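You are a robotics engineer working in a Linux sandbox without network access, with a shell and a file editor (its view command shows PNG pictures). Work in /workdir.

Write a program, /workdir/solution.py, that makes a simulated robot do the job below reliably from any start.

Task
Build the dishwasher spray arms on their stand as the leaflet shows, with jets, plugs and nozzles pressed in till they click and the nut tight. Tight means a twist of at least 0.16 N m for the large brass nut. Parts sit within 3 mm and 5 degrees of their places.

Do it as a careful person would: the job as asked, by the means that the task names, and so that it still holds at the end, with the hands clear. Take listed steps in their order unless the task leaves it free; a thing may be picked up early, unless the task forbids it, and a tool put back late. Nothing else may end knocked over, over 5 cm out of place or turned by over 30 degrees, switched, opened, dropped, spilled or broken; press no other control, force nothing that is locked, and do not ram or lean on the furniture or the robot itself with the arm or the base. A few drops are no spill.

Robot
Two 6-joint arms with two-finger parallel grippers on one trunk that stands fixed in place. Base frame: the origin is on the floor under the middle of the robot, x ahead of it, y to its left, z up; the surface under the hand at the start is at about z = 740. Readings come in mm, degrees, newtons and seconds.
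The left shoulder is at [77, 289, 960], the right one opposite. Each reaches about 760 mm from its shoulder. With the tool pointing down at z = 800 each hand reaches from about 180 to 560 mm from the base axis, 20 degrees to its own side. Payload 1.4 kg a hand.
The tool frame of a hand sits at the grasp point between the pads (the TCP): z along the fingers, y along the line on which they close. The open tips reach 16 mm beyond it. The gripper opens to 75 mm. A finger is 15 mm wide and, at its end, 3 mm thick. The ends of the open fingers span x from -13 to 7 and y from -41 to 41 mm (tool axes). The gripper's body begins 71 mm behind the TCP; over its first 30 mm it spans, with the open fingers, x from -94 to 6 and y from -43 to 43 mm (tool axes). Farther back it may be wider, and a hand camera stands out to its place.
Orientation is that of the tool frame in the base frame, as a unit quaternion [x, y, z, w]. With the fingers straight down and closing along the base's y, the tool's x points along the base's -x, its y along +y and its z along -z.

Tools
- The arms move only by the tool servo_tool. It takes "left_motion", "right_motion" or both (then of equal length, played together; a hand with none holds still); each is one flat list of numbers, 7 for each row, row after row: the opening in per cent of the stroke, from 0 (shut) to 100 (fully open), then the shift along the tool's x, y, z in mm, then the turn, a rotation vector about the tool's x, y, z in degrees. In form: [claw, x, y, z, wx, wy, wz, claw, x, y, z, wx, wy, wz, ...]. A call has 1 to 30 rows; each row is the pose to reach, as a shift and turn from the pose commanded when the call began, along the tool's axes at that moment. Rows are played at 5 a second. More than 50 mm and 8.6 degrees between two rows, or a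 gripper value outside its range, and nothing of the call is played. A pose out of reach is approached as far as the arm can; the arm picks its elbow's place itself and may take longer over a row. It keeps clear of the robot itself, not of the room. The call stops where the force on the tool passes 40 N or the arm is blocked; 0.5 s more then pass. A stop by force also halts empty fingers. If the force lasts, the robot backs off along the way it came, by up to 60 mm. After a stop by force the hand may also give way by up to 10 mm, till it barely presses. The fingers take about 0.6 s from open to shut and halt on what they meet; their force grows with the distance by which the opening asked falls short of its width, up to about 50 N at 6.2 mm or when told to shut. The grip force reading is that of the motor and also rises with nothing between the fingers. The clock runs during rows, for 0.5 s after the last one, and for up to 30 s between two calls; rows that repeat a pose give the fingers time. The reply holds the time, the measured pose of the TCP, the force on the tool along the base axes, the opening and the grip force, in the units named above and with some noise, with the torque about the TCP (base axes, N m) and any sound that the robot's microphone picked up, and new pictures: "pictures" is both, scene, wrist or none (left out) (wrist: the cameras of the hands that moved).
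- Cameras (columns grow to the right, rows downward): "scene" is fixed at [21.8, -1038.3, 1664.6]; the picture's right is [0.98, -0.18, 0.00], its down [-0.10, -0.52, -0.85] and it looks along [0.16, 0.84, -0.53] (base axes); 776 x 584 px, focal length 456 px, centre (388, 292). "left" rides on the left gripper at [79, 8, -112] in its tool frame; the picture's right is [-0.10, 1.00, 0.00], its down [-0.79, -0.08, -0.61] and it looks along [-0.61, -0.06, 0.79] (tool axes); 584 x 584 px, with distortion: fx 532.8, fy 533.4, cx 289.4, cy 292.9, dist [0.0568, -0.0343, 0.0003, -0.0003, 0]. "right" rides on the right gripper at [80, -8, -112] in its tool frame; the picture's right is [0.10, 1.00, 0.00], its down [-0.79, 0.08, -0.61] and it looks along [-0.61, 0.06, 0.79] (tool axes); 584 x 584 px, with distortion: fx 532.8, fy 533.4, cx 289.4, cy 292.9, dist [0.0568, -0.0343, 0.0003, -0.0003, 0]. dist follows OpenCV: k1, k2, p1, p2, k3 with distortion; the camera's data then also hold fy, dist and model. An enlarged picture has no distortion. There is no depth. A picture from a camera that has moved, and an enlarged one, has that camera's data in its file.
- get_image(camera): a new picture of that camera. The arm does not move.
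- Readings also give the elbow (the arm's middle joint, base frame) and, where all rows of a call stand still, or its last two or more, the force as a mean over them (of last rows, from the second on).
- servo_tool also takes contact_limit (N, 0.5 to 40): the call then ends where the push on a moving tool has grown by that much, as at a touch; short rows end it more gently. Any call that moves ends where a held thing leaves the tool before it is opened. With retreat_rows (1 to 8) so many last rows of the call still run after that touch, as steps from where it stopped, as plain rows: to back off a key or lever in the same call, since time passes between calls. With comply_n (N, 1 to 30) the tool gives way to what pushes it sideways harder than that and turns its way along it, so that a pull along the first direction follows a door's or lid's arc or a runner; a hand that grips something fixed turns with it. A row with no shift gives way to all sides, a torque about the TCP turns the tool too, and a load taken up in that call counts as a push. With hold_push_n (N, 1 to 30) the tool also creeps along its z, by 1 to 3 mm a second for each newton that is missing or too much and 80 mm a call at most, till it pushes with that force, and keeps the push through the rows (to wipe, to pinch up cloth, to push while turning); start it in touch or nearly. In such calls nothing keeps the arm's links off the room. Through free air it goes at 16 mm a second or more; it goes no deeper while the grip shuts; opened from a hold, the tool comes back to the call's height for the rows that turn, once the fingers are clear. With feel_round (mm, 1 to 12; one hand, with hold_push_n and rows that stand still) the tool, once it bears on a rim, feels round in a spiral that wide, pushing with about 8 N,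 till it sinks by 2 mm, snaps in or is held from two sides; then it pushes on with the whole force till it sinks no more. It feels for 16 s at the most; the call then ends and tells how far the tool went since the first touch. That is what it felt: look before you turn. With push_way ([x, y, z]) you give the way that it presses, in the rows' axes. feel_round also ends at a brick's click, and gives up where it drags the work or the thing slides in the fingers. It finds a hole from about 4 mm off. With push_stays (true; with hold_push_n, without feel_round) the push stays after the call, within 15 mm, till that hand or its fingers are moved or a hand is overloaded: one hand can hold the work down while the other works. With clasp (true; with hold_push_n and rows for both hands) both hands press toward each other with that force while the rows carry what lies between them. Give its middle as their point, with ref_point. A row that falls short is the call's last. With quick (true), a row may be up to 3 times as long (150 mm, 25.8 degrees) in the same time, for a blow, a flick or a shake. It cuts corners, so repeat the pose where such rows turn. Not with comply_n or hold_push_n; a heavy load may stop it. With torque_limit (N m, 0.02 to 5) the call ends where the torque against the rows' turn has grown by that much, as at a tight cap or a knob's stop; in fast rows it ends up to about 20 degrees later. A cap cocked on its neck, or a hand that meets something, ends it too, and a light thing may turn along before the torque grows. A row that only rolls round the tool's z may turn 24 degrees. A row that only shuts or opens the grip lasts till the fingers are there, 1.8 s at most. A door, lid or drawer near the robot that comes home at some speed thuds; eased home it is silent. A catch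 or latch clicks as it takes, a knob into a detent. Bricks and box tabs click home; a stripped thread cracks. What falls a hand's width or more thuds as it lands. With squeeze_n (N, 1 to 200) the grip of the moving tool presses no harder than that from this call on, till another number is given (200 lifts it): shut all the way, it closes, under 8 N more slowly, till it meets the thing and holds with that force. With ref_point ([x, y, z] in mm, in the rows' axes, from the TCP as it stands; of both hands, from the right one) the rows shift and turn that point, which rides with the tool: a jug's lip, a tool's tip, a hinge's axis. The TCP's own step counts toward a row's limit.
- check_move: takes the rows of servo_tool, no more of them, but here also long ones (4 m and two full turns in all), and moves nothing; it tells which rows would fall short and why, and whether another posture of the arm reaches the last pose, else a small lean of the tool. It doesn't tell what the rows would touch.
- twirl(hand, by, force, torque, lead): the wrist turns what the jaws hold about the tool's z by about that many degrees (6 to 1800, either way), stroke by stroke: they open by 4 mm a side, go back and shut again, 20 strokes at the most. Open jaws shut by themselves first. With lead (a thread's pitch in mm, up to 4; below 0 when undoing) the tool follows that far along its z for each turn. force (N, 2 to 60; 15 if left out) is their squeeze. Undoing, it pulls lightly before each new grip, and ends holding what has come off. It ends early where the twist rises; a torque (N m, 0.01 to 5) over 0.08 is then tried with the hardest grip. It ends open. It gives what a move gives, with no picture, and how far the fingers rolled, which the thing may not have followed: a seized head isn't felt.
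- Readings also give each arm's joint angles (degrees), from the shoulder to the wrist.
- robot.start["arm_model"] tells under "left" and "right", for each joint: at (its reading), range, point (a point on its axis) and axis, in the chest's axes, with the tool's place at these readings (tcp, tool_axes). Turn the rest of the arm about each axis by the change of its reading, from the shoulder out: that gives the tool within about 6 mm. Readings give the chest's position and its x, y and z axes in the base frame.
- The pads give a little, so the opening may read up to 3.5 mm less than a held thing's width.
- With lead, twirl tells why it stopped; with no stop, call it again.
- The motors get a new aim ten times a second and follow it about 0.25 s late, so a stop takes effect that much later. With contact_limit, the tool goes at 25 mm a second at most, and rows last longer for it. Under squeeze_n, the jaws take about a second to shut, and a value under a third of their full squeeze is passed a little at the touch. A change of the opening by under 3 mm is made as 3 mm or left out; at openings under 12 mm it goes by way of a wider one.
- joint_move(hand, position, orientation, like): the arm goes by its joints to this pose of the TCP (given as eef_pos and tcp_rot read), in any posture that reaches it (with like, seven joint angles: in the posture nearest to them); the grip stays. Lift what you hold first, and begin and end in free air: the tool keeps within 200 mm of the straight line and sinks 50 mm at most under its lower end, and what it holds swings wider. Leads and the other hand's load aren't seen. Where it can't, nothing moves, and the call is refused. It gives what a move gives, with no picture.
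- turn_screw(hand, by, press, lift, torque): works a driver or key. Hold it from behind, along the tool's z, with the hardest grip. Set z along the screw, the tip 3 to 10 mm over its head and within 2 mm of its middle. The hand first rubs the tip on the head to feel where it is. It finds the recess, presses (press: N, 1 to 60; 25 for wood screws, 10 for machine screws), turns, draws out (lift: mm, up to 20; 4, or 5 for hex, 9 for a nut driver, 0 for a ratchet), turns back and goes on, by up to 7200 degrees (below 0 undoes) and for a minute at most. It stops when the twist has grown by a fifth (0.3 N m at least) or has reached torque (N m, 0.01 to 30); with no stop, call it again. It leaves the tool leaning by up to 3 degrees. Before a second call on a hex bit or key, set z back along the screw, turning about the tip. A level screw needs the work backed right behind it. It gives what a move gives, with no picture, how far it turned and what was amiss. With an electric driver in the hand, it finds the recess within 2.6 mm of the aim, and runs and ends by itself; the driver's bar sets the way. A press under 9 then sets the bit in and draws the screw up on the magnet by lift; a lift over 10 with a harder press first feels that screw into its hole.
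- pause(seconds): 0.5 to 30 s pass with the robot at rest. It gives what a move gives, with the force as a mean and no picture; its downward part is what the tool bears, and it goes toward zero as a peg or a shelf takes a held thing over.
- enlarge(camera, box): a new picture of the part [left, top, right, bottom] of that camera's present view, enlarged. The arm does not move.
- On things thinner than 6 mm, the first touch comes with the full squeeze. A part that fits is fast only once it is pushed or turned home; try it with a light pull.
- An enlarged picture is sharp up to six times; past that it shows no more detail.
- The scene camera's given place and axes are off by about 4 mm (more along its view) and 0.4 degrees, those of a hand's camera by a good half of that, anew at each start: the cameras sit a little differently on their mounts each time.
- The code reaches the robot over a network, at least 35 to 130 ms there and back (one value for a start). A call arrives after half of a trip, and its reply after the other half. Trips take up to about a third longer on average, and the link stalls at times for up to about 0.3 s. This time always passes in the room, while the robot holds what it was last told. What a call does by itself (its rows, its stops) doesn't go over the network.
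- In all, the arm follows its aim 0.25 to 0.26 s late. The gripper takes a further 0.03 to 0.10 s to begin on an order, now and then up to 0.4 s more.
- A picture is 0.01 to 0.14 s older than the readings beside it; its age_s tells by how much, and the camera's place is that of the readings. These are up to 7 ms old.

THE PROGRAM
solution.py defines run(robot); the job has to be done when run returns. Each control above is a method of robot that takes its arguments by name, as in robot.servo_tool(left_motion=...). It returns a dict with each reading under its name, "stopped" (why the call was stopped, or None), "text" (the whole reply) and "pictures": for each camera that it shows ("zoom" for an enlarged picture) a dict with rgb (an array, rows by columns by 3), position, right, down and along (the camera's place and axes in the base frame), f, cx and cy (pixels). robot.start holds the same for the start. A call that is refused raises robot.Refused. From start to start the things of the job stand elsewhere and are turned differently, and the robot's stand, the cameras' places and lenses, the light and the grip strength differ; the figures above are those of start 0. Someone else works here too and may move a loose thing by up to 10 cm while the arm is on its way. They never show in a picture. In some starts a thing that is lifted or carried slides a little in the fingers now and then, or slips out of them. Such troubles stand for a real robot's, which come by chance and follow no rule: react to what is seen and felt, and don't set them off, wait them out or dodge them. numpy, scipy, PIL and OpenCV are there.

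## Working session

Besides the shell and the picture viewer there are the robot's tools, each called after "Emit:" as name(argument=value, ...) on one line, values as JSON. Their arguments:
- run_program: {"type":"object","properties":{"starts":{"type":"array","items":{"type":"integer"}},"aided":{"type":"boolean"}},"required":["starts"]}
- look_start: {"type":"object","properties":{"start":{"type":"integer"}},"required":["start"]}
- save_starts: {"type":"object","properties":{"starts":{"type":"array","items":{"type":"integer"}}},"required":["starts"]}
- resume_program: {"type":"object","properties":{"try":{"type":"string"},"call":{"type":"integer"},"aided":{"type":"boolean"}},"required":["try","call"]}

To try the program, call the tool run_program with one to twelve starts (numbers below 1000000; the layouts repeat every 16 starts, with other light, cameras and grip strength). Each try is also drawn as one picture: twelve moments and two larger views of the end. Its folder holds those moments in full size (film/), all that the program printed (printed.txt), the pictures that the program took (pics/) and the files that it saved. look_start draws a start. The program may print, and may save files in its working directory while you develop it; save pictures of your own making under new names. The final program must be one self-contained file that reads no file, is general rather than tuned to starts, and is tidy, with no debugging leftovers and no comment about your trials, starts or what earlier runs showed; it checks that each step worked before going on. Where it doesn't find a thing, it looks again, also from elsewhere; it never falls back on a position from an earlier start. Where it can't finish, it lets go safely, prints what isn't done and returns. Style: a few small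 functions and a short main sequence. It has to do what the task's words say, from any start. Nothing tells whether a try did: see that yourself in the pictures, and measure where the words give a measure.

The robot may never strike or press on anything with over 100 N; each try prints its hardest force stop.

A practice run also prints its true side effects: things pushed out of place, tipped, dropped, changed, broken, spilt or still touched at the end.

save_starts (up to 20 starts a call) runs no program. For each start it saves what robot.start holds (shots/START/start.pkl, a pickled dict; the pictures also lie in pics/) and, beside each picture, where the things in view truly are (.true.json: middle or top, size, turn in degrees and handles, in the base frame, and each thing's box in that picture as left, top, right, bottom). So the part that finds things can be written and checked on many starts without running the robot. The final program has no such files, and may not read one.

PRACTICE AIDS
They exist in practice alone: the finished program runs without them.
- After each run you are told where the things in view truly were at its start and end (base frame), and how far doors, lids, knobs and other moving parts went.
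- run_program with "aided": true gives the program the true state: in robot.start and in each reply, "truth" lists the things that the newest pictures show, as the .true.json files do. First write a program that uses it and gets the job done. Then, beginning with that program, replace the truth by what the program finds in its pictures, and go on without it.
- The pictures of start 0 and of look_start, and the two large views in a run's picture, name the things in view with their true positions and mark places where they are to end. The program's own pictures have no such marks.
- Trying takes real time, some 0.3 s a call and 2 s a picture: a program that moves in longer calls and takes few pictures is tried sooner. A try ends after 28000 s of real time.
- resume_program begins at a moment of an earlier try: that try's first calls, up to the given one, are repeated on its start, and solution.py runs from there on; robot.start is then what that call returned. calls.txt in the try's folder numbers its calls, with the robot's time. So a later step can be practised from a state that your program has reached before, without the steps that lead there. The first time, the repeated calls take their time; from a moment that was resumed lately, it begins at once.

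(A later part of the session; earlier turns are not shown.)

```bash
cd /workdir && cat src/w_main.py src/h_handle.py
```

```text
# ---------------------------------------------------------------- the job

def recover(bench):
    """After a step that went wrong: gets the hands clear and brings what is known up to date."""
    bench.active.shunned.append(bench.active.q)
    for hand in bench.hands:
        if hand.load:
            with contextlib.suppress(Stopped):
                hand.grip(0)
        if hand.load and hand.opening < 4:
            bench.last_seen[hand.load.shape], hand.load = flat(hand.where(PINCH)) + UP * TABLE, None
        if bench.room(hand).clearance(hand.q) < 10:
            with contextlib.suppress(Trouble):
                hand.slide(UP * 35)
    if bench.stand:
        with contextlib.suppress(Trouble):
            find_stand(bench)


def persist(bench, step, *arguments):
    """Does a step; tries it again, a few times, if it goes wrong. Tells whether it is done."""
    for attempt in range(8):
        try:
            if attempt:
                recover(bench)
            step(bench, *arguments)
            return True
        except (Trouble, bench.hands[0].robot.Refused, ValueError, cv2.error) as trouble:
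            print(f"Trouble: {trouble}.")
            note('TROUBLE', trouble, '' if isinstance(trouble, Trouble) else __import__('traceback').format_exc()[-700:]); count_trouble()  #D
    return False


def clear_hands(bench):
    """Puts back what is still held, and takes the hands away."""
    if hand := bench.holder():
        lay_down(bench, *hand.taken)
    for hand in bench.hands:
        bench.park(hand)


STEPS = [("calibrating at the leaflet", find_leaflet), ("finding the parts", Bench.survey),
         ("drawing the stand within reach", draw_nearer),
         ("the lower ring", thread, RING), ("the wash arm", thread, WASH_ARM),
         *[(f"jet {n + 1}", press_in, JET) for n in range(6)], *[(f"plug {n + 1}", press_in, PLUG) for n in range(2)],
         ("the spacer", thread, SPACER), ("the rinse arm", thread, RINSE_ARM),
         *[(f"nozzle {n + 1}", press_in, NOZZLE) for n in range(4)], ("lining up the arms", line_up),
         ("the upper ring", thread, RING), ("the nut", set_nut), ("tightening the nut", tighten),
         ("lining up the arms again", line_up)]


def run(robot):
    bench = Bench(robot)
    for index, (_, *step) in enumerate(STEPS):
        if not persist(bench, *step):
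            print("Not done:", ", ".join(name for name, *_ in STEPS[index:]))
            break
    if not persist(bench, clear_hands):
        print("Not done: clearing the hands")


# ---------------------------------------------------------------- taking things and laying them down

def refit(bench, hand, thing):
    """Measures a loose thing from close by, and forgets it if it is no longer there."""
    shape = thing.shape
    view = hand.close_up(carry(thing.T, block(1, 1, -1, 1) * min(shape.radius * 1.1 + 12, 60)))
    T, score = seek(view, shape, thing.T, 9, near(thing.T, (3, 3, 2), (3, 3, 3)))
    if score < 0.5 and shape.is_arm:     # one end may have come off its rest
        starts = [thing.T @ turn(1, pitch * DEG) for pitch in (-3, 0, 3)]
        T, score = max((fit([view], shape, S, near(S, (4, 4, 3), (5, 5, 5)), (6, 4, 3, 2, 1, 0.6, 0.4)) for S in starts), key=best_fit)
    elif score < 0.5:
        again, sure = recognise(view, shape, thing.place)
        if sure > max(score, 0.42) and between(again[:3, 2], thing.T[:3, 2]) < 15 * DEG and norm(again[:3, 3] - thing.place) < 9:
            T, score = frame(again[:3, 3], again[:3, 2], thing.T[:3, 0]), sure
    note('refit', shape.name, T[:3, 3], T[:3, 3] - thing.place, rotvec(T @ inverse(thing.T)) / DEG, score); show(view, (shape, T), text='refit %.2f' % score)  #D
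    if score < 0.4:
        bench.forget(thing)
        raise Trouble(f"the {shape.name} is not where it was")
    thing.T = T


def refit_load(hand, view=None):
    """Measures how the held thing sits in the fingers, and gives the picture with the thing masked."""
    load = hand.load
    if abs(hand.opening + 1.5 - width_held(load.shape, load.T)) > 4.5:
        raise Trouble(f"the {load.shape.name} is not held properly")
    view = view or hand.close_up(carry(hand.pose() @ load.T, block(1, 1, -1, 1) * min(load.shape.radius * 1.2 + 8, 45)))
    view.free[:] = 1
    start, spreads = view.tool @ load.T, ((2, 0.8, 2), (1, 4, 1), view.tool[:3, :3])
    fits = [seek(view, load.shape, start, 5, near(start, *spreads))]
    for x, z, tilt in ((0, 0, 0), (0, 0, 15), (0, 0, -15), (0, 3, 0), (3, 0, 0), (-3, 0, 0), (0, 6, 0)):
        if fits[-1][1] < 0.55:
            T = view.tool @ pose(load.place + (x, 0, z)) @ turn(1, tilt * DEG) @ pose(axes=load.T[:3, :3])
            fits.append(fit([view], load.shape, T, near(T, *spreads), (2.5, 1.5, 1, 0.6, 0.4, 0.3)))
    T, score = max(fits, key=best_fit)
    note('load', load.shape.name, carry(inverse(view.tool), T[:3, 3]), carry(inverse(view.tool), T[:3, 3]) - load.place, rotvec(inverse(view.tool) @ T @ inverse(load.T)) / DEG, score, len(fits), hand.opening); view.load = (load.shape, T); _state['view'] = view  #D
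    if score < 0.3:
        show(view, view.load, text='bad load %.2f' % score)  #D
        raise Trouble(f"the {load.shape.name} is not held properly")
    load.T = inverse(view.tool) @ T
    view.unmask(0.6)
    return view


def pick(bench, thing, grasp, within):
    hand = grasp.hand
    bench.travel(hand, hand.solve(up(thing.T @ inverse(grasp.held), 45)), grasp.gap)
    refit(bench, hand, thing)
    tool = thing.T @ inverse(grasp.held)
    hand.glide(up(tool, 16))
    hand.settle(up(tool, 16), PINCH, 1.4, UP, 3, tries=4)
    hand.glide(up(tool, 1.5), pace=6)
    left = hand.settle(tool, PINCH, 0.8, tool[:3, 1], 2, tries=7)
    note('placed', hand.name, left, (hand.pose() - tool)[:3, 3])  #D
    if left > within:
        hand.slide(UP * 40)
        raise Trouble(f"the fingers do not get round the {thing.shape.name}")
    hand.grip(0, 200)
    note('gripped', hand.name, left, hand.opening, (hand.pose() - tool)[:3, 3])  #D
    bench.forget(thing)
    hand.load, hand.taken = Thing(thing.shape, squared(thing.shape, inverse(hand.pose()) @ thing.T)), (grasp, tool)
    if abs(hand.opening + 1.5 - width_held(thing.shape, grasp.held)) > 4:
        hand.load = None
        hand.grip(grasp.gap)
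    hand.slide(UP * 40)
    if not hand.load:
        raise Trouble(f"the fingers missed the {thing.shape.name}")
    refit_load(hand)
    show(_state['view'], _state['view'].load, text='load')  #D


def release(hand, spare=10):
    """Opens the fingers and draws them back. Gives the thing as it was let go."""
    thing = hand.load
    gap, thing.T, hand.load = width_held(thing.shape, thing.T) + spare, hand.pose() @ thing.T, None
    hand.grip(gap)
    hand.withdraw()
    return thing


def lay_down(bench, grasp, tool):
    """Lays the held thing down where the planned grasp would have put it, and finds it again."""
    hand, shape = grasp.hand, grasp.hand.load.shape
    planned = tool @ squared(shape, grasp.held)
    lowest = carry(planned, shape.cloud)[:, 2].min()
    tool = up(tool, max(lowest - carry(tool @ hand.load.T, shape.cloud)[:, 2].min(), -1))
    bench.travel(hand, hand.solve(up(tool, 40)))
    hand.glide(up(tool, 1), pace=7)
    hand.settle(tool, PINCH, 2.0, tries=2)
    thing = release(hand, grasp.gap - width_held(shape, grasp.held))
    if shape.is_arm:
        return bench.things.append(thing)
    bench.last_seen[shape] = thing.place
    bench.identify(hand, [shape], thing.place)
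    bench.anchor()


def held_well(load, leans):
    """Whether a thing sits in the fingers about as it has to."""
    lean = np.arctan2(*-load.T[[0, 2], 2])
    slipped = load.shape in PUSH_FITS and norm(load.place - holding(load.shape, lean)[:3, 3]) > 4.5
    note('held', lean / DEG, load.place - holding(load.shape, lean)[:3, 3])  #D
    return min(leans) - 14 < lean / DEG < max(leans) + 14 and not slipped and not load.badly_held


def fetch(bench, shape, goal):
    """Gets a thing into a hand so that it can be brought to the goal. Gives the hand and its pose there."""
    for _ in range(6):
        hand = bench.holder()
        things = [] if hand else bench.search(shape)
        planner = Planner(bench, shape, goal)
        if not planner.onward:
            raise Trouble(f"the place of the {shape.name} is out of reach")
        if hand:
            cost, tool = planner.setting(hand, hand.load.T)
            note('setting', hand.name, cost)  #D
            if cost < np.inf and held_well(hand.load, goal.leans):
                return hand, tool
            as_held = Grasp(0, hand, hand.load.T, width_held(shape, hand.load.T) + 8)
            _, grasp, tool = planner.detour(hand.load, [as_held]) if shape in PARTS else (0, None, None)
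            if tool is None:
                grasp, tool = hand.taken
        else:
            grasp, thing = min(((planner.direct(thing), thing) for thing in things), key=lambda way: way[0].cost)
            tool, best = None, grasp.cost - 1.5
            note('direct', shape.name, thing.place, grasp.cost, grasp.hand and grasp.hand.name)  #D
            for other in sorted(things, key=lambda thing: norm(thing.place - goal.T[:3, 3])) * (shape in PARTS):
                if best > 3.5 + 6 * (tool is not None) and (way := planner.detour(other))[0] < best:
                    (best, grasp, tool), thing = way, other
                    note('detour', thing.place, best, grasp.cost, grasp.hand.name, tool[:3, 3])  #D
            if grasp.hand is None:
                for other in bench.loose(shape, *PARTS):    # look again at it and at what is in the way
                    if norm(other.place - thing.place) < 70:
                        bench.forget(other)
                raise Trouble(f"no way was found to take the {shape.name}")
            pick(bench, thing, grasp, 2.2 if shape in PUSH_FITS and tool is None else 4.5)
        if tool is not None:
            lay_down(bench, grasp, tool)
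    raise Trouble(f"the {shape.name} could not be turned the right way")
```

```bash
cd /workdir && cat src/a_core.py src/f_bench.py
```

```text
"""Builds the dishwasher spray arms on their stand, in the order of the leaflet.

Lengths are in mm, angles in radians, and poses are 4 x 4 matrices in the base frame.
"""
import collections
import contextlib
import itertools

import cv2
import numpy as np
from scipy.spatial.transform import Rotation

cv2.setNumThreads(1)

DEG = np.pi / 180
UP = np.array([0.0, 0.0, 1.0])
TABLE = 740.0


class Trouble(Exception):
    """A step did not work out."""


class Stopped(Trouble):
    """The robot ended a move early."""


# ---------------------------------------------------------------- geometry

def norm(v):
    return np.linalg.norm(v, axis=-1)


def unit(v):
    v = np.asarray(v, float)
    return v / np.maximum(norm(v), 1e-9)[..., None]


def flat(v):
    return np.array([v[0], v[1], 0.0])


def heading(angle):
    return np.array([np.cos(angle), np.sin(angle), 0.0])


def bearing(v):
    return np.arctan2(v[1], v[0])


def between(a, b):
    return np.arccos(np.clip(unit(a) @ unit(b), -1, 1))


def half_turn(angle):
    """The smallest turn that does the same to a bar."""
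    return (angle + np.pi / 2) % np.pi - np.pi / 2


def pose(position=(0, 0, 0), axes=np.eye(3)):
    T = np.eye(4)
    T[:3, :3], T[:3, 3] = axes, position
    return T


def up(T, height):
    return pose(UP * height) @ T


def turn(axis, angle):
    T, i, j = np.eye(4), (axis + 1) % 3, (axis + 2) % 3
    T[i, i] = T[j, j] = np.cos(angle)
    T[j, i], T[i, j] = np.sin(angle), -np.sin(angle)
    return T


def twist(v):
    return pose(v[:3], cv2.Rodrigues(np.array(v[3:6], float))[0])


def rotvec(T):
    return Rotation.from_matrix(T[:3, :3]).as_rotvec()


def inverse(T):
    return pose(-T[:3, :3].T @ T[:3, 3], T[:3, :3].T)


def carry(T, points):
    return np.asarray(points, float) @ T[:3, :3].T + T[:3, 3]


def frame(position, z, x=(1, 0.01, 0.02)):
    """The pose with this z axis, and with its x axis as near to x as can be."""
    z = unit(z)
    y = unit(np.cross(z, x))
    return pose(position, np.column_stack([np.cross(y, z), y, z]))


def leaning(azimuth, lean, side=0.0):
    """Tool axes for fingers that point down and lean out toward the azimuth, camera behind."""
    return turn(2, azimuth) @ turn(0, side) @ turn(1, np.pi - lean)


def placed(axes, point, target):
    """The tool pose with these axes that brings a point of the tool to the target."""
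    return pose(target - axes[:3, :3] @ point, axes[:3, :3])


def cheapest(way):
    return way[0]


def solve_squares(errors, x, outlier, rounds=5):
    """Least squares that give little weight to errors beyond `outlier`."""
    for _ in range(rounds):
        now = errors(x)
        weights = (1 + (now / outlier) ** 2) ** -0.5
        J = np.array([errors(x + nudge) - now for nudge in np.eye(len(x)) * 1e-4]).T / 1e-4
        x = x - np.linalg.lstsq(J * weights[:, None], now * weights, rcond=None)[0]
    errors(x)
    return x


# ---------------------------------------------------------------- the arms

JOINT_AXES = (2, 1, 1, 1, 2, 0)
LINKS = (pose((20, 0, 0)), pose((0, 0, 264)), pose((245, 0, 60)), pose((74, 0, 0)), pose(),
         pose((166.3, 0, -44)) @ turn(1, np.pi / 2))
LIMITS = np.array([[-110, -60, -50, -82, -80, -113], [110, 100, 76, 82, 80, 113]]) * DEG
STIFFNESS = np.array([80, 80, 80, 10, 10, 10]) * 1000.0     # N mm per radian
SAG = np.array([0, 0.1, 0, 0.39, 0.42, 0.09]) * DEG / 100   # unread bending for each mm of the hand's lever
PLAY = np.array([0.195, 0.085, 0.035, 0.14, 0.19, 0.09]) * DEG
TIP = np.array([7.0, 0.0, 13.7])                            # corner of the shut fingertips
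STROKE = 75.0


def links(base, q):
    """The frames of the six joints and of the tool."""
    frames = [pose(base)]
    for axis, angle, link in zip(JOINT_AXES, q, LINKS):
        frames.append(frames[-1] @ turn(axis, angle) @ link)
    return frames


def joints_for(base, T):
    """The joint angles that give this tool pose; None where it is too far away."""
    wrist = carry(T, (-44, 0, -166.3)) - base
    yaw = bearing(wrist)
    R = turn(2, -yaw) @ T
    side, pitch = np.arcsin(np.clip(R[1, 2], -1, 1)), np.arctan2(-R[2, 2], R[0, 2])
    rest = (turn(1, pitch) @ turn(2, side)).T @ R
    r, z = norm(wrist[:2]) - 20 - 74 * np.cos(pitch), wrist[2] + 74 * np.sin(pitch)
    upper, fore = 264, np.hypot(245, 60)
    cosine = (r * r + z * z - upper ** 2 - fore ** 2) / (2 * upper * fore)
    if abs(cosine) > 1:
        return None
    bend = np.arccos(cosine)
    shoulder = np.arctan2(r, z) - np.arctan2(fore * np.sin(bend), upper + fore * cosine)
    elbow = bend - np.arctan2(245, 60)
    return np.array([yaw, shoulder, elbow, pitch - shoulder - elbow, side, np.arctan2(rest[2, 1], rest[1, 1])])


def camera_pose(picture):
    return frame(picture["position"], picture["along"], picture["right"])


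class Hand:
    """One arm, steered joint by joint, so that the joints' friction can be made up for."""

    def __init__(self, robot, name):
        self.robot, self.name, self.side = robot, name, 1 if name == "left" else -1
        model = robot.start["arm_model"][name]
        chest = np.array(robot.start["chest position"]) * UP
        self.origin = self.base = flat(model["point"][0]) + chest.round(-1)
        axes = np.array(model["tool_axes"])
        tool = frame(np.array(model["tcp"]) + self.base * UP, axes[2], axes[0])
        self.given_mount = inverse(tool) @ camera_pose(robot.start["pictures"][name])
        self.mount, self.lens = self.given_mount, robot.start["pictures"][name]
        self.offsets = np.zeros(6)          # true joint angles less their readings
        self.slack = np.zeros(6)            # where each joint lies in its play, from -1 to 1
        self.friction = np.ones((2, 6))     # learnt factors on the dead bands, backward and forward
        self.gap, self.squeeze, self.sounds = STROKE, 200, ""
        self.load = self.taken = None       # the held thing, and how and where it was taken
        self.shunned = []                   # postures in which something went wrong
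        self.other, self.adrift = None, False       # adrift: a stop has changed the commanded pose
        self.read = None
        self.take(robot.start)
        self.aim = self.sent = self.read

    def take(self, reply):
        a = np.array(reply[self.name + "_joint angles"]) * DEG
        q = np.array([-self.side * a[0], a[1], a[3] - np.pi / 2, a[4],
                      self.side * (a[5] - np.pi / 2), -self.side * a[6]])
        miss = reply[self.name + "_eef_pos"] - links(self.origin, q)[-1][:3, 3]
        J = self.jacobian(q)[:3]
        read = q + J.T @ np.linalg.solve(J @ J.T + 5000 * np.eye(3), miss)
        if self.read is not None:
            self.slack = np.clip(self.slack - (read - self.read) / PLAY, -1, 1)
        self.read, self.opening, self.reply = read, reply[self.name + "_opening"], reply

    def bend(self, read, slack):
        """What the hand's weight and the gears' play add to the joints' readings."""
        levers = -self.jacobian(read, (-35, 0, -105))[2]
        loaded = np.tanh(levers / 23) * (0, 0, 0, 0.8, 0.8, 0.8)
        return SAG * levers + PLAY * (loaded + (1 - abs(loaded)) * slack)

    @property
    def q(self):
        return self.read + self.offsets + self.bend(self.read, self.slack)

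    def pose(self, q=None):
        return links(self.base, self.q if q is None else q)[-1]

    def where(self, point):
        return carry(self.pose(), point)

    def jacobian(self, q, point=(0, 0, 0)):
        frames = np.array(links(self.base, q))
        axes = frames[np.arange(6), :3, JOINT_AXES]
        return np.vstack([np.cross(axes, carry(frames[6], point) - frames[:6, :3, 3]).T, axes.T])

    def solve(self, T, margin=0.0):
        q = joints_for(self.base, T)
        return q if q is not None and self.leeway(q).min() >= margin else None

    def leeway(self, q):
        return np.minimum(q - self.offsets - LIMITS[0], LIMITS[1] - q + self.offsets)

    def strain(self, q):
        """Grows as the joints near their limits and as the arm stretches out."""
        return np.sum(np.exp(-self.leeway(q) / (7 * DEG))) + np.exp((q[2] + 55 * DEG) / (-7 * DEG))

    def band(self, q, ways):
        """How far the aim has to lead each joint before it moves the given way."""
        reach = norm((links(self.base, q)[3][:3, 3] - self.base)[:2])
        width = np.array([0.33, 0.25 + 0.0036 * reach, 0.95, 1.2, 1.0, 0.75]) * DEG
        return ways * width * np.where(ways > 0, self.friction[1], self.friction[0])

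    def play(self, aims, **limits):
        """Sends the motors along these aims (as joint readings), raised so that they bear the load."""
        aims, weight = list(aims), self.load.shape.weight if self.load else 0
        while aims:
            origin, rows = inverse(self.pose(self.sent)), [np.zeros(6)]
            while aims and len(rows) <= 30 and norm(rows[-1][3:]) < 160:
                for share in 0.8 ** np.arange(30):
                    aim = self.aim + (aims[0] - self.aim) * share
                    self.sent = aim + self.jacobian(aim)[2] * weight / STIFFNESS
                    step = origin @ self.pose(self.sent)
                    row = np.r_[step[:3, 3], rotvec(step) / DEG]
                    if norm((row - rows[-1])[:3]) < 46 and norm((row - rows[-1])[3:]) < 8.2:
                        break
                rows.append(row)
                self.aim = aims.pop(0) if share == 1 else aim
            motion = [float(x) for row in rows[1:] for x in (self.gap / STROKE * 100, *row)]
            self.take(self.robot.servo_tool(**{self.name + "_motion": motion}, squeeze_n=self.squeeze, **limits))
            self.sounds += str(self.reply.get("heard", ""))
            if self.reply["stopped"]:
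                self.aim = self.sent = self.read
                self.adrift = self.other.adrift = True
                raise Stopped(f"the {self.name} arm was {self.reply['stopped']}")
            if "out of reach" in self.reply["text"]:
                self.restart()

    def restart(self):
        """Makes the present pose the commanded one, after rows that fell short or were stopped."""
        position, orientation, angles = (self.reply[self.name + key] for key in ("_eef_pos", "_tcp_rot", "_joint angles"))
        self.aim = self.sent = self.read
        self.take(self.robot.joint_move(hand=self.name, position=position, orientation=orientation, like=angles))
        self.adrift = False

    def follow(self, path, **limits):
        """Moves along a list of true joint angles, with the aim led by the friction."""
        if any(q is None for q in path):
            raise Trouble(f"the {self.name} arm cannot reach that far")
        before, slack, ways, aims = self.q, self.slack, np.zeros(6), []
        for start, end in zip([before] + list(path), path):
            ways = np.where(abs(end - start) > 0.06 * DEG, np.sign(end - start), ways)
            slack = np.clip(slack - (end - start) / (0.2 * DEG), -1, 1)
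            aims.append(end - self.offsets - self.bend(end - self.offsets, slack) + 0.9 * self.band(end, ways))
        self.play(aims + aims[-1:], **limits)
        self.slack = np.where(np.ptp([before, *path], axis=0) > 1.5 * DEG, slack, self.slack)
        if len(path) > 2:
            lag = (self.aim - self.read) / (self.band(self.q, ways) + 1e-9)
            for j in np.nonzero((ways * (path[-1] - path[max(-5, -len(path))]) > 1.5 * DEG) & (abs(lag - 1) < 0.6))[0]:
                self.friction[int(ways[j] > 0), j] *= 1 + 0.15 * (lag[j] - 1)

    def sweep(self, goal, start=None, pace=40):
        """A path that is straight in the joints and eases out at its end."""
        start = self.q if start is None else start
        speeds = self.jacobian((start + goal) / 2) @ (goal - start)
        count = int(max(norm(speeds[:3]) / pace, norm(speeds[3:]) / (7 * DEG))) + 1
        shares = [*np.arange(1, count) / count, 1 - 0.4 / count, 1 - 0.1 / count, 1]
        return [start + (goal - start) * share for share in shares]

    def glide(self, T, pace=12):
        """Moves the tool straight to this pose."""
        begin = self.pose()
        step, spin = T[:3, 3] - begin[:3, 3], rotvec(inverse(begin) @ T)
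        count = int(max(norm(step) / pace, norm(spin) / (5 * DEG))) + 2
        self.follow([self.solve(pose(step * share) @ begin @ twist([0, 0, 0, *spin * share]), -3 * DEG)
                     for share in np.arange(1, count + 1) / count])

    def slide(self, shift):
        self.glide(pose(shift) @ self.pose())

    def withdraw(self):
        """Draws the fingers up and back, as far as the arm's reach allows."""
        back = -self.pose()[:3, 2]
        for distance, way in itertools.product((45, 25), unit([UP + back, UP, back, UP - heading(self.q[0])])):
            if self.solve(pose(way * distance) @ self.pose(), -2 * DEG) is not None:
                return self.slide(way * distance)

    def grip(self, gap, squeeze=None, rows=5):
        self.gap, self.squeeze = min(gap, STROKE), squeeze or self.squeeze
        self.play([self.read.copy()] * rows)

    def arc(self, point):
        """The way in which a point of the tool sinks when only the shoulder turns."""
        return unit(self.jacobian(self.q, point)[:3, 1])

    def settle(self, T, point, within=0.5, free=None, slack=2.0, angle=1.5 * DEG, tries=10):
        """Creeps till a point of the tool is where T puts it, moving as few joints as will do.

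        Along the direction `free` the point may be off by `slack`. Gives the distance that is left.
        """
        weights = np.diag([1.0] * 3 + [0.6 * within / angle] * 3)
        if free is not None:
            weights[:3, :3] -= (1 - 0.7 * within / slack) * np.outer(free, free)
        choices = np.array(list(itertools.product((0, 1), repeat=6))[1:])
        pushing = np.zeros(6)
        for attempt in range(tries + 1):
            now = self.pose()
            miss = weights @ np.r_[carry(T, point) - carry(now, point), rotvec(T @ inverse(now))]
            if max(norm(miss[:3]), 0.6 * norm(miss[3:])) < within or attempt == tries:
                return norm(miss[:3])
            J = weights @ self.jacobian(self.q, point)
            masked = J * choices[:, None, :]
            steps = np.linalg.pinv(masked) @ miss * choices
            scatter = (norm(J.T) * np.where(pushing, 0.07, 0.12) * DEG) ** 2
            step = steps[np.argmin(norm(miss - steps @ J.T) ** 2 + choices @ scatter)]
            ways, before = np.sign(step), self.read
            step += self.bend(before, self.slack) - self.bend(before, np.where(ways, -ways, self.slack))
            fresh = before + 0.8 * (step + self.band(self.q, ways))
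            onward = self.aim + ways * np.maximum(0.8 * abs(step), 0.09 * DEG)
            lead = np.where(ways == pushing, onward, fresh) - before
            resting = np.clip(self.aim - before, *(self.band(self.q, np.full(6, s * 0.4)) for s in (-1, 1)))
            bound = abs(step) + 1.7 * abs(self.band(self.q, ways))
            self.play([before + np.where(ways == 0, resting, np.clip(lead, -bound, bound))])
            pushing = ways

    def sink(self, point, depth):
        """Lowers a point of the tool by the shoulder alone, with a force of a few newtons at most."""
        start, lever = self.read, -self.jacobian(self.q, point)[2, 1]
        shoulder = np.eye(6)[1]
        lead = self.band(self.q, shoulder)
        self.play([start + lead * 0.8] + [start + lead + shoulder * depth / lever * s for s in (0.4, 0.7, 1, 1)])

    def descend(self, point, targets):
        """Goes on from sinking: leads a point of the tool down through these targets, by the shoulder and the elbow."""
        def step(target):
            return np.r_[0, np.linalg.pinv(self.jacobian(self.q, point)[:3, 1:3]) @ (target - self.where(point)), 0, 0, 0]

        ways = np.sign(step(targets[-1]))
        aim = np.where(np.arange(6) == 2, self.read + 0.9 * self.band(self.q, ways), self.aim)
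        for target in targets:
            onward = ways * np.maximum(ways * step(target), 0)
            self.play([aim + onward * share for share in (0, 0.5, 1, 1)])
            aim = self.aim

    def push(self, point, force, travel=1.0, rows=4):
        """Presses with this force at a point of the tool, which may move on by `travel`."""
        J = self.jacobian(self.q, point)
        step = np.linalg.solve(J, np.r_[unit(force), 0, 0, 0])
        lead = self.band(self.q, np.clip(step / (0.03 * DEG), -1, 1)) * 0.7 + step * travel
        goal = self.read + lead + J[:3].T @ force / STIFFNESS
        self.play([self.aim + (goal - self.aim) * min(1, (i + 1) / rows) for i in range(rows + 1)])

    def picture(self, box=None):
        if box is None:
            return View(self, self.robot.get_image(camera=self.name)["pictures"][self.name])
        return View(self, self.robot.enlarge(camera=self.name, box=[int(x) for x in box])["pictures"]["zoom"])

    def close_up(self, points):
        """An enlarged picture that shows these points."""
        local = carry(inverse(self.pose() @ self.mount), points)
        pixels = local[:, :2] / np.maximum(local[:, 2:], 1) * self.lens["f"] + (self.lens["cx"], self.lens["cy"])
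        size = self.lens["rgb"].shape[0]
        half = np.clip(np.ptp(pixels, axis=0).max() / 2, size / 11, size / 2 - 1)
        middle = np.clip((pixels.min(0) + pixels.max(0)) / 2, half, size - half)
        return self.picture([*(middle - half), *(middle + half)])




# ---------------------------------------------------------------- looking about

LARGE = {STAND: 0, RINSE_ARM: 22, WASH_ARM: 25, JET_BOARD: 0, NOZZLE_BOARD: 0}      # heights over the table
LOOKOUTS = [np.array([x, y * side, TABLE]) for side in (-1, 1)
            for x, y in ((560, 70), (340, 70), (340, 270), (380, 450), (560, 440), (580, 270))]


class Bench:
    """The two hands and what is known of the things on the table."""

    def __init__(self, robot):
        self.hands = [Hand(robot, name) for name in ("left", "right")]
        self.hands[1].other, self.hands[0].other = self.hands
        self.table = slab("table", pose((600, 0, TABLE)), 900, 900, -40, 0)
        self.trunk = slab("trunk", pose((0, 0, TABLE)), 160, 470, 0, 165)
        self.leaflet = self.stand = self.home = None        # home: where the stand was found
        self.active = self.hands[0]
        self.things = [self.table, self.trunk]
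        self.built = []             # the things that are on the spindle
        self.last_seen = {}         # for each shape, where one went missing

    def loose(self, *shapes):
        return [thing for thing in self.things if thing.shape in shapes and thing not in self.built]

    def holder(self):
        return next((hand for hand in self.hands if hand.load), None)

    def arms(self):
        return self.built[1:4:2]

    def forget(self, thing):
        self.things.remove(thing)
        self.last_seen[thing.shape] = flat(thing.place) + UP * TABLE

    def floor(self, points):
        """The height of what a small part would lie on at these points."""
        under = [self.table] + self.loose(STAND, JET_BOARD, NOZZLE_BOARD, REST)
        return np.max([thing.top_at(points) for thing in under], axis=0)

    def room(self, hand, *skip, gap=None):
        return Room([thing for thing in self.things if thing not in skip], hand, gap, hand.load)

    def park(self, hand):
        q = np.array([45 * hand.side, -14, 32, 62, 0, 0]) * DEG
        if abs(q - hand.q).max() > 5 * DEG:
            hand.follow(self.room(hand).route(hand.q, q))

    def travel(self, hand, q, gap=None):
        """Moves one hand to a posture, with the other one out of its way; sets its opening where there is room."""
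        if q is None:
            raise Trouble(f"the {hand.name} arm cannot reach that far")
        for each in self.hands:
            if each.adrift:
                with contextlib.suppress(each.robot.Refused):
                    each.restart()
        self.park(hand.other)
        self.active = hand
        if gap not in (None, hand.gap):
            for _ in range(3):
                if min(self.room(hand, gap=passing).clearance(hand.q) for passing in np.linspace(hand.gap, gap, 4)) < 6:
                    hand.withdraw()
            hand.gap = gap
        hand.follow(self.room(hand).route(hand.q, q))

    def sight(self, point, distance, aside):
        """A picture from above a point, with the hand turned by about `aside` from straight ahead."""
        ways = []
        for hand, farther in itertools.product(self.hands, (0, 35)):
            spot = carry(hand.mount @ turn(0, 0.27 if hand.load else 0.2), UP * (distance + farther))
            gap = hand.gap if hand.load else STROKE
            bias = farther / 15 + 2 * (hand.side * point[1] < 0) + (0 if not hand.load else 20 if hand.load.shape.is_arm else -2.5)
            for azimuth, lean in itertools.product(np.arange(-90, 91, 22.5) * DEG, np.arange(-35, 46, 10) * DEG):
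                q = hand.solve(placed(leaning(bearing(point - hand.base) + azimuth, lean), spot, point), 4 * DEG)
                if q is not None:
                    ways.append((bias + hand.strain(q) + lean + 0.4 * abs(azimuth - aside * hand.side), hand, q, gap))
        for _, hand, q, gap in sorted(ways, key=cheapest):
            if self.room(hand, gap=gap).clearance(q) > 15:
                self.travel(hand, q, gap)
                return hand.picture()
        raise Trouble("no place was found to look from")

    def unclaimed(self, points):
        """Which of these points lie neither behind the leaflet nor on the stand or a spray arm."""
        local = carry(inverse(self.leaflet.T), points)
        free = (local[:, 2] < -10) | (abs(local[:, 1]) > 260)
        for thing in self.loose(WASH_ARM, RINSE_ARM):
            free &= thing.top_at(points) == 0
        return free

    def hide_known(self, view, margin):
        for thing in self.loose(*PARTS, WASH_ARM, RINSE_ARM) + self.built:
            if view.scale(thing.place) < 40:
                view.hide(thing.shape, thing.T, margin)

    def scan(self, point, aside):
        """Looks down on a point from high up, and notes the small parts that are not yet known."""
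        view = self.sight(point, 370, aside)
        keep(view, 'sweep')  #D
        for shapes, spot in parts_seen(view):
            self.hide_known(view, 3)
            if view.shows(spot[None])[0] and self.unclaimed(spot[None])[0]:
                self.identify(view.hand, shapes, spot)
        view.unmask()
        return view

    def identify(self, hand, shapes, spot):
        """Takes a close look at a spot, and notes the parts of these shapes that lie there."""
        view = hand.close_up(spot + circle(37, 0))
        for _ in range(1 if RING in shapes else 3):
            self.hide_known(view, 1.2)
            T, score, shape = max(((*recognise(view, shape, spot), shape) for shape in shapes), key=best_fit)
            if score: note('identify', shape.name, T[:3, 3], T[:3, 2], score); show(view, (shape, T), text='%s %.2f' % (shape.name[-6:], score))  #D
            if score < (0.42 if shape.colour else 0.34):
                return
            part = Thing(shape, T @ turn(0, np.pi) if shape in (RING, SPACER) and T[2, 2] < 0 else T)
            part.view = view
            self.things.append(part)

    def anchor(self):
        """Puts the parts that were just seen where their pictures show them on the table or a board."""
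        for part in self.loose(*PARTS):
            view, part.view = part.view, None
            if view is None:
                continue
            ray, floor = part.place - view.eye, self.floor(part.place[None])[0]
            drop = floor - carry(part.T, part.shape.cloud)[:, 2].min()
            if abs(drop) > 19 or not self.unclaimed(part.place[None])[0]:
                self.things.remove(part)
            part.T = pose(ray / ray[2] * drop * (abs(drop) < 5)) @ part.T
            for board in self.loose(JET_BOARD, NOZZLE_BOARD):
                T, score = fit([view], board.shape, board.T, near(board.T, (0.5, 0.5, 0.01), (0.003,) * 3), (3.5, 2, 1))
                if score > 0.3:
                    part.T = board.T @ inverse(T) @ part.T
                    note('anchor', part.shape.name, part.place, drop, (board.T - T)[:3, 3], score)  #D

    def locate(self, shape, views):
        """Notes a large thing if these pictures show it."""
        T, score = find_fixture(views, shape, TABLE + LARGE[shape], self.unclaimed)
        note('locate', shape.name, None if T is None else T[:3, 3], score)  #D
        if score > 0.25:
            self.things.append(Thing(shape, T))

    def survey(self):
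        """Finds the things of the job."""
        unknown, views = slab("not yet seen", self.table.T, 900, 900, 0, 155), []
        self.things = [self.table, self.trunk, self.leaflet, unknown]
        for aside in (1.3, -1.3, 0):
            for point in LOOKOUTS:
                with contextlib.suppress(Trouble):
                    views.append(self.scan(point, aside))
            for shape in LARGE:
                if not self.loose(shape):
                    self.locate(shape, views)
            if all(self.loose(shape) for shape in LARGE):
                break
        self.things.remove(unknown)
        for shape in (STAND, WASH_ARM, RINSE_ARM):
            if not self.loose(shape):
                raise Trouble(f"the {shape.name} was not found")
        self.stand, steel, green = (self.loose(shape)[0] for shape in (STAND, WASH_ARM, RINSE_ARM))
        self.home = self.stand.place.copy()
        self.things.append(Thing(REST, steel.T @ pose((0, 30 * np.sign(carry(inverse(steel.T), green.place)[1]), -25))))
        self.anchor()

    def search(self, shape):
        """The loose things of this shape; if none is known, looks about till one is found."""
        places, views = [(point, aside) for aside in (-1.3, 0, 1.3) for point in LOOKOUTS], []
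        if shape in self.last_seen:
            lost = self.last_seen[shape]
            places[:12] = sorted(places[:12], key=lambda place: norm(place[0] - lost))
            places[:0] = [(lost, 1.0), (lost, -1.0)]
        elif shape.colour in ("blue", "red"):
            places[:12] = places[11::-1]
        for point, aside in places:
            if self.loose(shape):
                break
            try:
                views.append(self.scan(point, aside))
            except Trouble:
                continue
            if shape in LARGE:
                self.locate(shape, views[-3:])
            self.anchor()
        if not self.loose(shape):
            raise Trouble(f"no {shape.name} was found")
        return self.loose(shape)


def leaflet_postures(hand, target):
    """Postures, high over the table, that show the leaflet with every joint at many angles."""
    postures = []
    for x, y, z, roll in ((300, 60, 1120, 0), (330, 260, 1100, 75), (420, 160, 1030, -40), (330, -20, 1020, -80),
                          (430, 10, 1120, 45), (360, 330, 1000, 0), (260, 160, 1060, 100), (400, 230, 1150, -90)):
        eye = np.array([x, y * hand.side, z])
        level = frame(eye, target - eye, np.cross(UP, target - eye))
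        rolled = (hand.solve(level @ turn(2, roll * hand.side * share * DEG) @ turn(0, -0.17) @ inverse(hand.mount), 2 * DEG)
                  for share in (1, 0.8, 0.6, 0.3))
        postures += [q for q in rolled if q is not None and hand.pose(q)[2, 3] > 915][:1]
    return sorted(postures, key=lambda q: q[5])


def find_leaflet(bench):
    """Looks at the leaflet from many sides, which also calibrates the arms and their cameras."""
    views = []
    for y in (110, -120, 300):
        for hand in bench.hands:
            bench.park(hand.other)
            for q in leaflet_postures(hand, np.array([760, y, 860])):
                hand.follow(hand.sweep(q))
                views.append(hand.picture())
        if found := calibrate(bench.hands, views):
            (_, normal), spots = found
            bench.leaflet = slab("leaflet", frame(np.median(spots, 0), normal, UP), 190, 260, -3, 20)
            bench.things.append(bench.leaflet)
            return
    raise Trouble("the leaflet was not found")
```

```bash
cd /workdir && ls runs/044_start91 | head -30; grep -n "TROUBLE" runs/044_start91/notes.txt | head -30; cat src/z_dev.py src/x2.py; cat vs.py
```

```text
calls.txt
cp_01.pkl
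cp_02.pkl
cp_03.pkl
cp_04.pkl
cp_05.pkl
cp_06.pkl
cp_07.pkl
cp_08.pkl
cp_09.pkl
cp_10.pkl
film
film.png
log.pkl
notes.txt
pics
printed.txt
solution.py
views
117:[198 597s] TROUBLE the blue jet is not where it was 
128:[215 630s] TROUBLE the left arm was stopped in row 3 (left hand): the held thing left the tool; the commanded pose is now the measured one 
137:[224 660s] TROUBLE the blue jet is not where it was 
145:[230 689s] TROUBLE the blue jet is not where it was 
193:[309 955s] TROUBLE the blue jet is not where it was 
283:[540 1575s] TROUBLE no blue jet was found 
297:[643 1850s] TROUBLE no blue jet was found 
310:[745 2128s] TROUBLE no blue jet was found 
325:[849 2400s] TROUBLE no blue jet was found 
340:[953 2680s] TROUBLE no blue jet was found 
357:[1060 2929s] TROUBLE no blue jet was found 
372:[1163 3153s] TROUBLE no blue jet was found 
386:[1266 3384s] TROUBLE no blue jet was found 
406:[1373 3614s] TROUBLE no blue jet was found 
421:[1478 3843s] TROUBLE no blue jet was found 
433:    note('TROUBLE', trouble, '' if isinstance(trouble, Trouble) else __import__('traceback').format_exc()[-700:]); count_trouble()  #D
436:    if _state['troubles'] > TROUBLES: raise KeyboardInterrupt('too many troubles')
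# ---------------------------------------------------------------- development only
import os, re, time, signal, pickle
np.set_printoptions(precision=2, suppress=True, linewidth=220)
LOG = []
_T0 = time.time()
_state = {}
def note(*a):
    with open('notes.txt', 'a') as f:
        print('[%d %.0fs]' % (len(LOG), time.time() - _T0), *[np.round(x, 2) if isinstance(x, (float, np.floating)) else x for x in a], file=f)
def startno():
    m = re.search(r'start(\d+)', os.getcwd()); return int(m.group(1)) if m else -1
class Rec:
    def __init__(s, robot, limit):
        s.r = robot; s.start = robot.start; s.Refused = robot.Refused
        def boom(*a): raise KeyboardInterrupt('watchdog')
        signal.signal(signal.SIGALRM, boom); signal.alarm(limit)
    def __getattr__(s, n):
        def f(**k):
            o = getattr(s.r, n)(**k)
            LOG.append((n, k, {a: b for a, b in o.items() if a != 'pictures'}))
            if o.get('stopped'): note('STOP', o['stopped'])
            for line in o['text'].split('\n'):
                if n == 'servo_tool' and not re.match(r'stops so|time_s|left_|right_|chest|head pan|left joints|right joints', line): note('TEXT', line)
            return o
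        return f
    def save(s):
        pickle.dump(LOG, open('log.pkl', 'wb'))
def keep(view, tag=''):
    os.makedirs('views', exist_ok=True)
    k = _state['n'] = _state.get('n', 0) + 1
    cv2.imwrite('views/%03d.png' % k, view.rgb[..., ::-1])
    pickle.dump(dict({a: b for a, b in view.__dict__.items() if a in ('opening', 'focal', 'centre', 'read', 'tool', 'camera', 'eye')}, tag=tag, name=view.hand.name, call=len(LOG)), open('views/%03d.pkl' % k, 'wb'))
    return view
def loadview(f):
    v = View.__new__(View); v.__dict__.update(pickle.load(open(f[:-4] + '.pkl', 'rb'))); v.rgb = cv2.imread(f[:-4] + '.png')[..., ::-1].copy()
    v.smooth = cv2.GaussianBlur(np.float32(v.rgb), (0, 0), 0.8)
    v.free = np.ones(v.rgb.shape[:2], np.uint8)
    for part, side in itertools.product((FINGER, FINGER_ROOT, PALM), (-1, 1)):
        v.fill(v.free, carry(v.tool, (part + (0, v.opening / 2, 0)) * (1, side, 1)), 0)
    return v

def draw(v, shape, T, im=None, col=(255, 0, 255)):
    im = v.rgb.copy() if im is None else im
    p, n, k = edge_points(v, shape, T)
    for x in v.pixels(carry(T, p)):
        if abs(x).max() < 5000: cv2.circle(im, tuple(int(c * 8) for c in x), 10, col, -1, cv2.LINE_AA, 3)
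    return im

def show(v, *pairs, text=''):
    im = v.rgb.copy()
    for sh, T in pairs: draw(v, sh, T, im)
    keep(v, [(sh.name, T) for sh, T in pairs])
    cv2.putText(im, '%d c%d %s' % (_state['n'], len(LOG) + _state.get('base', 0), text), (5, 22), 0, 0.7, (255, 0, 0), 2)
    cv2.imwrite('views/%03d.jpg' % _state['n'], im[..., ::-1])
def truth(key=''):
    for n, k, o in LOG[::-1]:
        if n in ('get_image', 'enlarge'):
            return [t for t in o.get('truth', []) if re.search(key, t['name']) and 'board' not in t['name'] and t['centre'][2] > 700]
def tr(key):
    note('TRUTH', *['%s %s y%d t%d;' % (t['name'].split()[-2][:4] + t['name'].split()[-1], [int(x) for x in t['centre']], t['yaw'], t['tilt']) for t in truth(key)])
class _P(pickle.Pickler):
    def persistent_id(s, o):
        if isinstance(o, Rec) or type(o).__name__ == 'FakeRobot': return 'robot'
        if isinstance(o, Shape):
            for k, v in globals().items():
                if v is o: return k
        if isinstance(o, type) and globals().get(o.__name__) is o and o.__name__ != 'Rec': return o.__name__
def checkpoint(job, name):
    call = len(LOG) + _state.get('base', 0)
    with open('cp_%s.pkl' % name, 'wb') as f: _P(f).dump((job, call))
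    note('CHECKPOINT', name, 'call', call)
def restore(robot, f):
    class U(pickle.Unpickler):
        def persistent_load(s, k): return robot if k == 'robot' else globals()[k]
    job, _state['base'] = U(open(f, 'rb')).load()
    bench = job[0] if isinstance(job, tuple) else job
    bench.hands[1].other, bench.hands[0].other = bench.hands
    for hand in bench.hands: hand.adrift = getattr(hand, 'adrift', False)
    return job
def count_trouble():
    _state['troubles'] = _state.get('troubles', 0) + 1
    if _state['troubles'] > TROUBLES: raise KeyboardInterrupt('too many troubles')
def run(robot):
    rb = Rec(robot, LIMIT)
    try:
        if RESUME:
            bench, first = restore(rb, RESUME)
            for hand in bench.hands:
                hand.take(rb.start)
        else:
            bench, first = Bench(rb), 0
        for index, (name, *step) in enumerate(STEPS):
            if index < first or index >= LAST or index in SKIP: continue
            note('=====', index, name, 'cpu', int(time.process_time()))
            if not persist(bench, *step):
                if step[0] not in (press_in, line_up): raise Trouble('gave up')
                note('GIVEN UP', name); persist(bench, clear_hands)
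            checkpoint((bench, index + 1), '%02d' % (index + 1))
        persist(bench, clear_hands); note('DONE')
    except (Exception, KeyboardInterrupt) as e:
        import traceback; note('FAILED', traceback.format_exc()[-900:])
    signal.alarm(0)
    pickle.dump([(n, {a: b for a, b in k.items()}, {a: b for a, b in o.items() if a != 'text'}) for n, k, o in LOG], open('log.pkl', 'wb'))
import sys,glob,pickle,cv2,numpy as np
# vs.py RUN from_call to_call cols size : annotated views by call number
d=sorted(glob.glob('/workdir/runs/%s*'%sys.argv[1]))[0]; a,b,c,s=map(int,sys.argv[2:6])
fs=[f for f in sorted(glob.glob(d+'/views/*.jpg')) if a<=pickle.load(open(f[:-4]+'.pkl','rb'))['call']<=b]
if len(sys.argv)>6: fs=[fs[int(i)] for i in sys.argv[6:]]
ims=[cv2.resize(cv2.imread(f),(s,s),interpolation=cv2.INTER_AREA) for f in fs]
while len(ims)%c: ims.append(ims[0]*0)
cv2.imwrite('/workdir/v/m.png',np.vstack([np.hstack(ims[i:i+c]) for i in range(0,len(ims),c)]))
```

```bash
cd /workdir && sed -n 100,200p runs/044_start91/notes.txt | cut -c1-230; cat runs/044_start91/printed.txt | head -20
```

```text
[172 552s] push 7 [-1.68 -0.75 -5.46] [0.6, -2.1, 8.3] 14.1
[173 554s] push 13 [ -2.55  -1.02 -10.45] [0.3, -0.5, 14.9] 14.1
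[174 556s] TEXT heard: snap
[174 556s] push 17 [ -3.54  -1.25 -15.  ] [-0.2, -1.0, 19.4] 14.1
[177 561s] CHECKPOINT 06 call 177
[177 561s] ===== 6 jet 2 cpu 75
[177 561s] holes [2.17 1.06 1.75 0.32 1.73]
[177 562s] direct blue jet [503.39 245.99 756.51] 0.87 left
[179 566s] refit blue jet [503.76 245.36 755.64] [ 0.37 -0.63 -0.87] [-0.38 -0.65 -0.13] 0.84
[188 577s] placed left 1.34 [ 1.71 -0.08  0.81]
[189 579s] gripped left 1.34 14.1 [-0.32 -0.24  0.61]
[191 583s] load blue jet [ 1.57 -0.42 19.89] [ 2.44 -0.42  5.12] [-1.56 13.29 -1.18] 0.6 1 14.1
[191 583s] setting left 0.22
[191 583s] held -32.39 [ 2.59 -0.42  5.87]
[196 592s] identify blue jet [503.61 249.56 749.02] [-0.05  1.    0.  ] 0.66
[196 593s] direct blue jet [503.42 197.83 756.51] 1.35 left
[198 597s] refit blue jet [496.86 193.79 762.75] [-6.56 -4.04  6.25] [-0.94  0.55 -2.26] 0.1
[198 597s] TROUBLE the blue jet is not where it was 
[201 606s] find stand 0.56 [ 1.68  1.09 -0.  ]
[201 609s] angle steel wash arm 82.3 [-0.88 -1.01 -0.78] 0.69
[201 609s] colours [0.] [0.]
[201 609s] holes [2.17 1.08 1.75 0.32 1.73]
[201 609s] direct blue jet [438.32 286.99 756.5 ] 1.72 left
[204 618s] refit blue jet [436.23 285.23 756.96] [-2.09 -1.76  0.46] [-0.1  -0.28 -0.03] 0.89
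[213 627s] placed left 1.46 [-1.27 -1.14  0.81]
[214 629s] gripped left 1.46 13.7 [-0.67 -0.72  1.32]
[215 630s] STOP stopped in row 3 (left hand): the held thing left the tool; the commanded pose is now the measured one
[215 630s] TEXT stopped in row 3 (left hand): the held thing left the tool; the commanded pose is now the measured one
[215 630s] TROUBLE the left arm was stopped in row 3 (left hand): the held thing left the tool; the commanded pose is now the measured one 
[216 632s] TEXT heard: thud, thud
[221 641s] find stand 0.56 [-0.09 -0.17 -0.01]
[221 643s] angle steel wash arm 82.34 [-0.86 -1.03 -0.76] 0.69
[221 643s] colours [0.] [0.]
[221 643s] holes [2.17 1.07 1.75 0.32 1.73]
[221 643s] direct blue jet [326.77 316.96 756.5 ] inf None
[221 647s] detour [503.61 249.56 749.02] 2.78 1.95 left [311.65 -29.96 774.29]
[224 660s] refit blue jet [500.81 257.03 748.04] [-2.8   7.47 -0.98] [-1.98 -0.11 -3.44] 0.11
[224 660s] TROUBLE the blue jet is not where it was 
[227 669s] find stand 0.58 [-0.32  0.03 -0.01]
[227 672s] angle steel wash arm 82.32 [-0.83 -1.01 -0.76] 0.7
[227 672s] colours [0.] [0.]
[227 672s] holes [2.17 1.07 1.75 0.32 1.73]
[227 672s] direct blue jet [326.77 316.96 756.5 ] inf None
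[227 680s] detour [326.77 316.96 756.5 ] 1.05 0.15 left [311.65 -29.97 771.39]
[230 689s] refit blue jet [320.58 308.15 754.82] [-6.19 -8.81 -1.67] [ 0.13 -3.93 -4.97] 0.19
[230 689s] TROUBLE the blue jet is not where it was 
[233 696s] find stand 0.56 [0.69 0.07 0.  ]
[233 697s] angle steel wash arm 82.35 [-1.02 -1.05 -0.63] 0.7
[233 697s] colours [0.] [0.]
[233 697s] holes [2.17 1.08 1.75 0.32 1.73]
[233 697s] direct blue jet [254.53 267.45 748.05] inf None
[233 707s] detour [254.53 267.45 748.05] 1.15 0.25 left [311.65 -29.97 771.39]
[236 716s] refit blue jet [256.22 267.83 752.54] [1.68 0.38 4.49] [-0.68  0.79  0.54] 0.77
[244 723s] placed left 0.78 [ 0.79 -0.19  0.23]
[245 724s] gripped left 0.78 14.1 [ 0.88 -0.23  0.21]
[247 728s] load blue jet [ 2.96 -0.11 10.27] [ 0.13 -0.11 -1.44] [0.04 0.17 0.17] 0.69 1 14.1
[252 741s] identify blue jet [312.92 -23.38 759.22] [ 0.16  0.99 -0.  ] 0.78
[252 743s] direct blue jet [312.85 -23.62 758.67] 0.8 left
[254 747s] refit blue jet [313.66 -23.21 757.7 ] [ 0.81  0.41 -0.98] [ 0.07 -1.11  0.09] 0.84
[261 755s] placed left 0.55 [-0.67 -0.09 -0.49]
[262 756s] gripped left 0.55 14.4 [-0.54  0.01 -0.55]
[264 761s] load blue jet [-2.62 -0.17 14.07] [-0.83 -0.17 -0.03] [ 0.08 -0.13 -0.03] 0.73 1 14.4
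[264 761s] setting left 0.29
[264 761s] held -46.25 [-1.16 -0.17 -0.48]
[266 768s] load blue jet [-2.93 -0.18 14.47] [-0.31 -0.01  0.41] [-0.06 -0.07 -0.18] 0.77 1 14.4
[266 780s] measure [ 4.79 -3.34 17.51] [4.48 0.16] [-1.32 -2.28 -0.67] 82.5 1 0.79
[266 780s] landing 8.67 17.81
[269 788s] load blue jet [-2.92 -0.22 14.47] [ 0.02 -0.04 -0.  ] [0.36 0.04 0.25] 0.76 1 14.4
[269 789s] measure [-0.93 -1.17  6.15] [ 4.15 -0.25] [-1.26 -2.41 -0.7 ] 82.4 1 0.75
[269 789s] landing 0.65 6.37
[271 796s] load blue jet [-2.85 -0.22 14.38] [ 0.06  0.   -0.09] [0.09 0.03 0.01] 0.77 1 14.4
[271 802s] measure [-1.06 -0.75  4.54] [ 4.05 -0.45] [-1.03 -2.56 -0.72] 82.4 1 0.75
[271 802s] landing 0.34 4.79
[274 815s] descended [ 0.58 -1.32 -5.42] [-4.6, 8.7, 2.3]
[275 817s] load blue jet [-2.8  -0.12 14.5 ] [0.05 0.09 0.13] [-0.65  1.06 -0.52] 0.77 1 14.4
[275 827s] miss [-0.18 -0.45 -0.97] [ 4.13 -0.67] [ 0.9  -1.47 -4.53] 0.79
[276 838s] push 7 [-1.45 -0.5  -5.47] [-0.2, -2.1, 7.2] 14.4
[277 842s] TEXT heard: snap
[277 842s] push 13 [ -2.57  -1.15 -13.84] [1.3, -0.5, 14.2] 14.4
[280 849s] CHECKPOINT 07 call 280
[280 849s] ===== 7 jet 3 cpu 112
[285 866s] identify blue jet [520.99  64.26 755.29] [-0.99 -0.05  0.11] 0.23
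[288 874s] identify white ring [351.82 200.8  746.32] [-0.04  0.    1.  ] 0.18
[291 883s] identify white ring [349.52 198.39 747.92] [-0.02  0.    1.  ] 0.16
[292 885s] identify white ring [346.41 167.85 750.85] [0.06 0.34 0.94] 0.2
[303 927s] identify blue jet [578.52 186.92 751.51] [-0.05  1.   -0.01] 0.6
[304 932s] identify blue jet [532.45  67.08 746.51] [ 0.89  0.46 -0.02] 0.73
[305 937s] identify red plug [542.77 281.53 751.26] [ 1.   -0.08  0.01] 0.48
[306 940s] identify white ring [347.5  162.87 751.67] [ 0.06 -0.01  1.  ] 0.21
[306 941s] holes [2.17 1.08 1.75 1.73]
[306 941s] direct blue jet [580.17 195.32 748.02] inf None
[306 944s] detour [532.06  64.31 748.03] 2.59 1.16 left [407.66  30.06 762.14]
[309 955s] refit blue jet [523.23  60.76 745.77] [-8.84 -3.55 -2.26] [-2.03  5.   -0.68] 0.18
[309 955s] TROUBLE the blue jet is not where it was 
[313 966s] find stand 0.56 [-0.18  0.02 -0.01]
[313 969s] angle steel wash arm 82.32 [-1.01 -0.91 -0.74] 0.72
[313 969s] colours [0. 1.] [0. 0.]
[313 969s] holes [2.17 1.09 1.75 1.73]
[313 969s] direct blue jet [580.17 195.32 748.02] inf None
[313 972s] detour [580.17 195.32 748.02] 3.08 1.45 left [311.12 -32.47 772.93]
[316 982s] refit blue jet [580.48 202.31 746.4 ] [ 0.31  6.99 -1.62] [0.78 0.33 0.46] 0.79
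Trouble: the blue jet is not where it was.
Trouble: the left arm was stopped in row 3 (left hand): the held thing left the tool; the commanded pose is now the measured one.
Trouble: the blue jet is not where it was.
Trouble: the blue jet is not where it was.
Trouble: the blue jet is not where it was.
Trouble: no blue jet was found.
Trouble: no blue jet was found.
Trouble: no blue jet was found.
Trouble: no blue jet was found.
Trouble: no blue jet was found.
Trouble: no blue jet was found.
Trouble: no blue jet was found.
Trouble: no blue jet was found.
Trouble: no blue jet was found.
Trouble: no blue jet was found.
```

```bash
cd /workdir && python vs.py 044_start91 185 232 5 380
```

```text
(no output)
```

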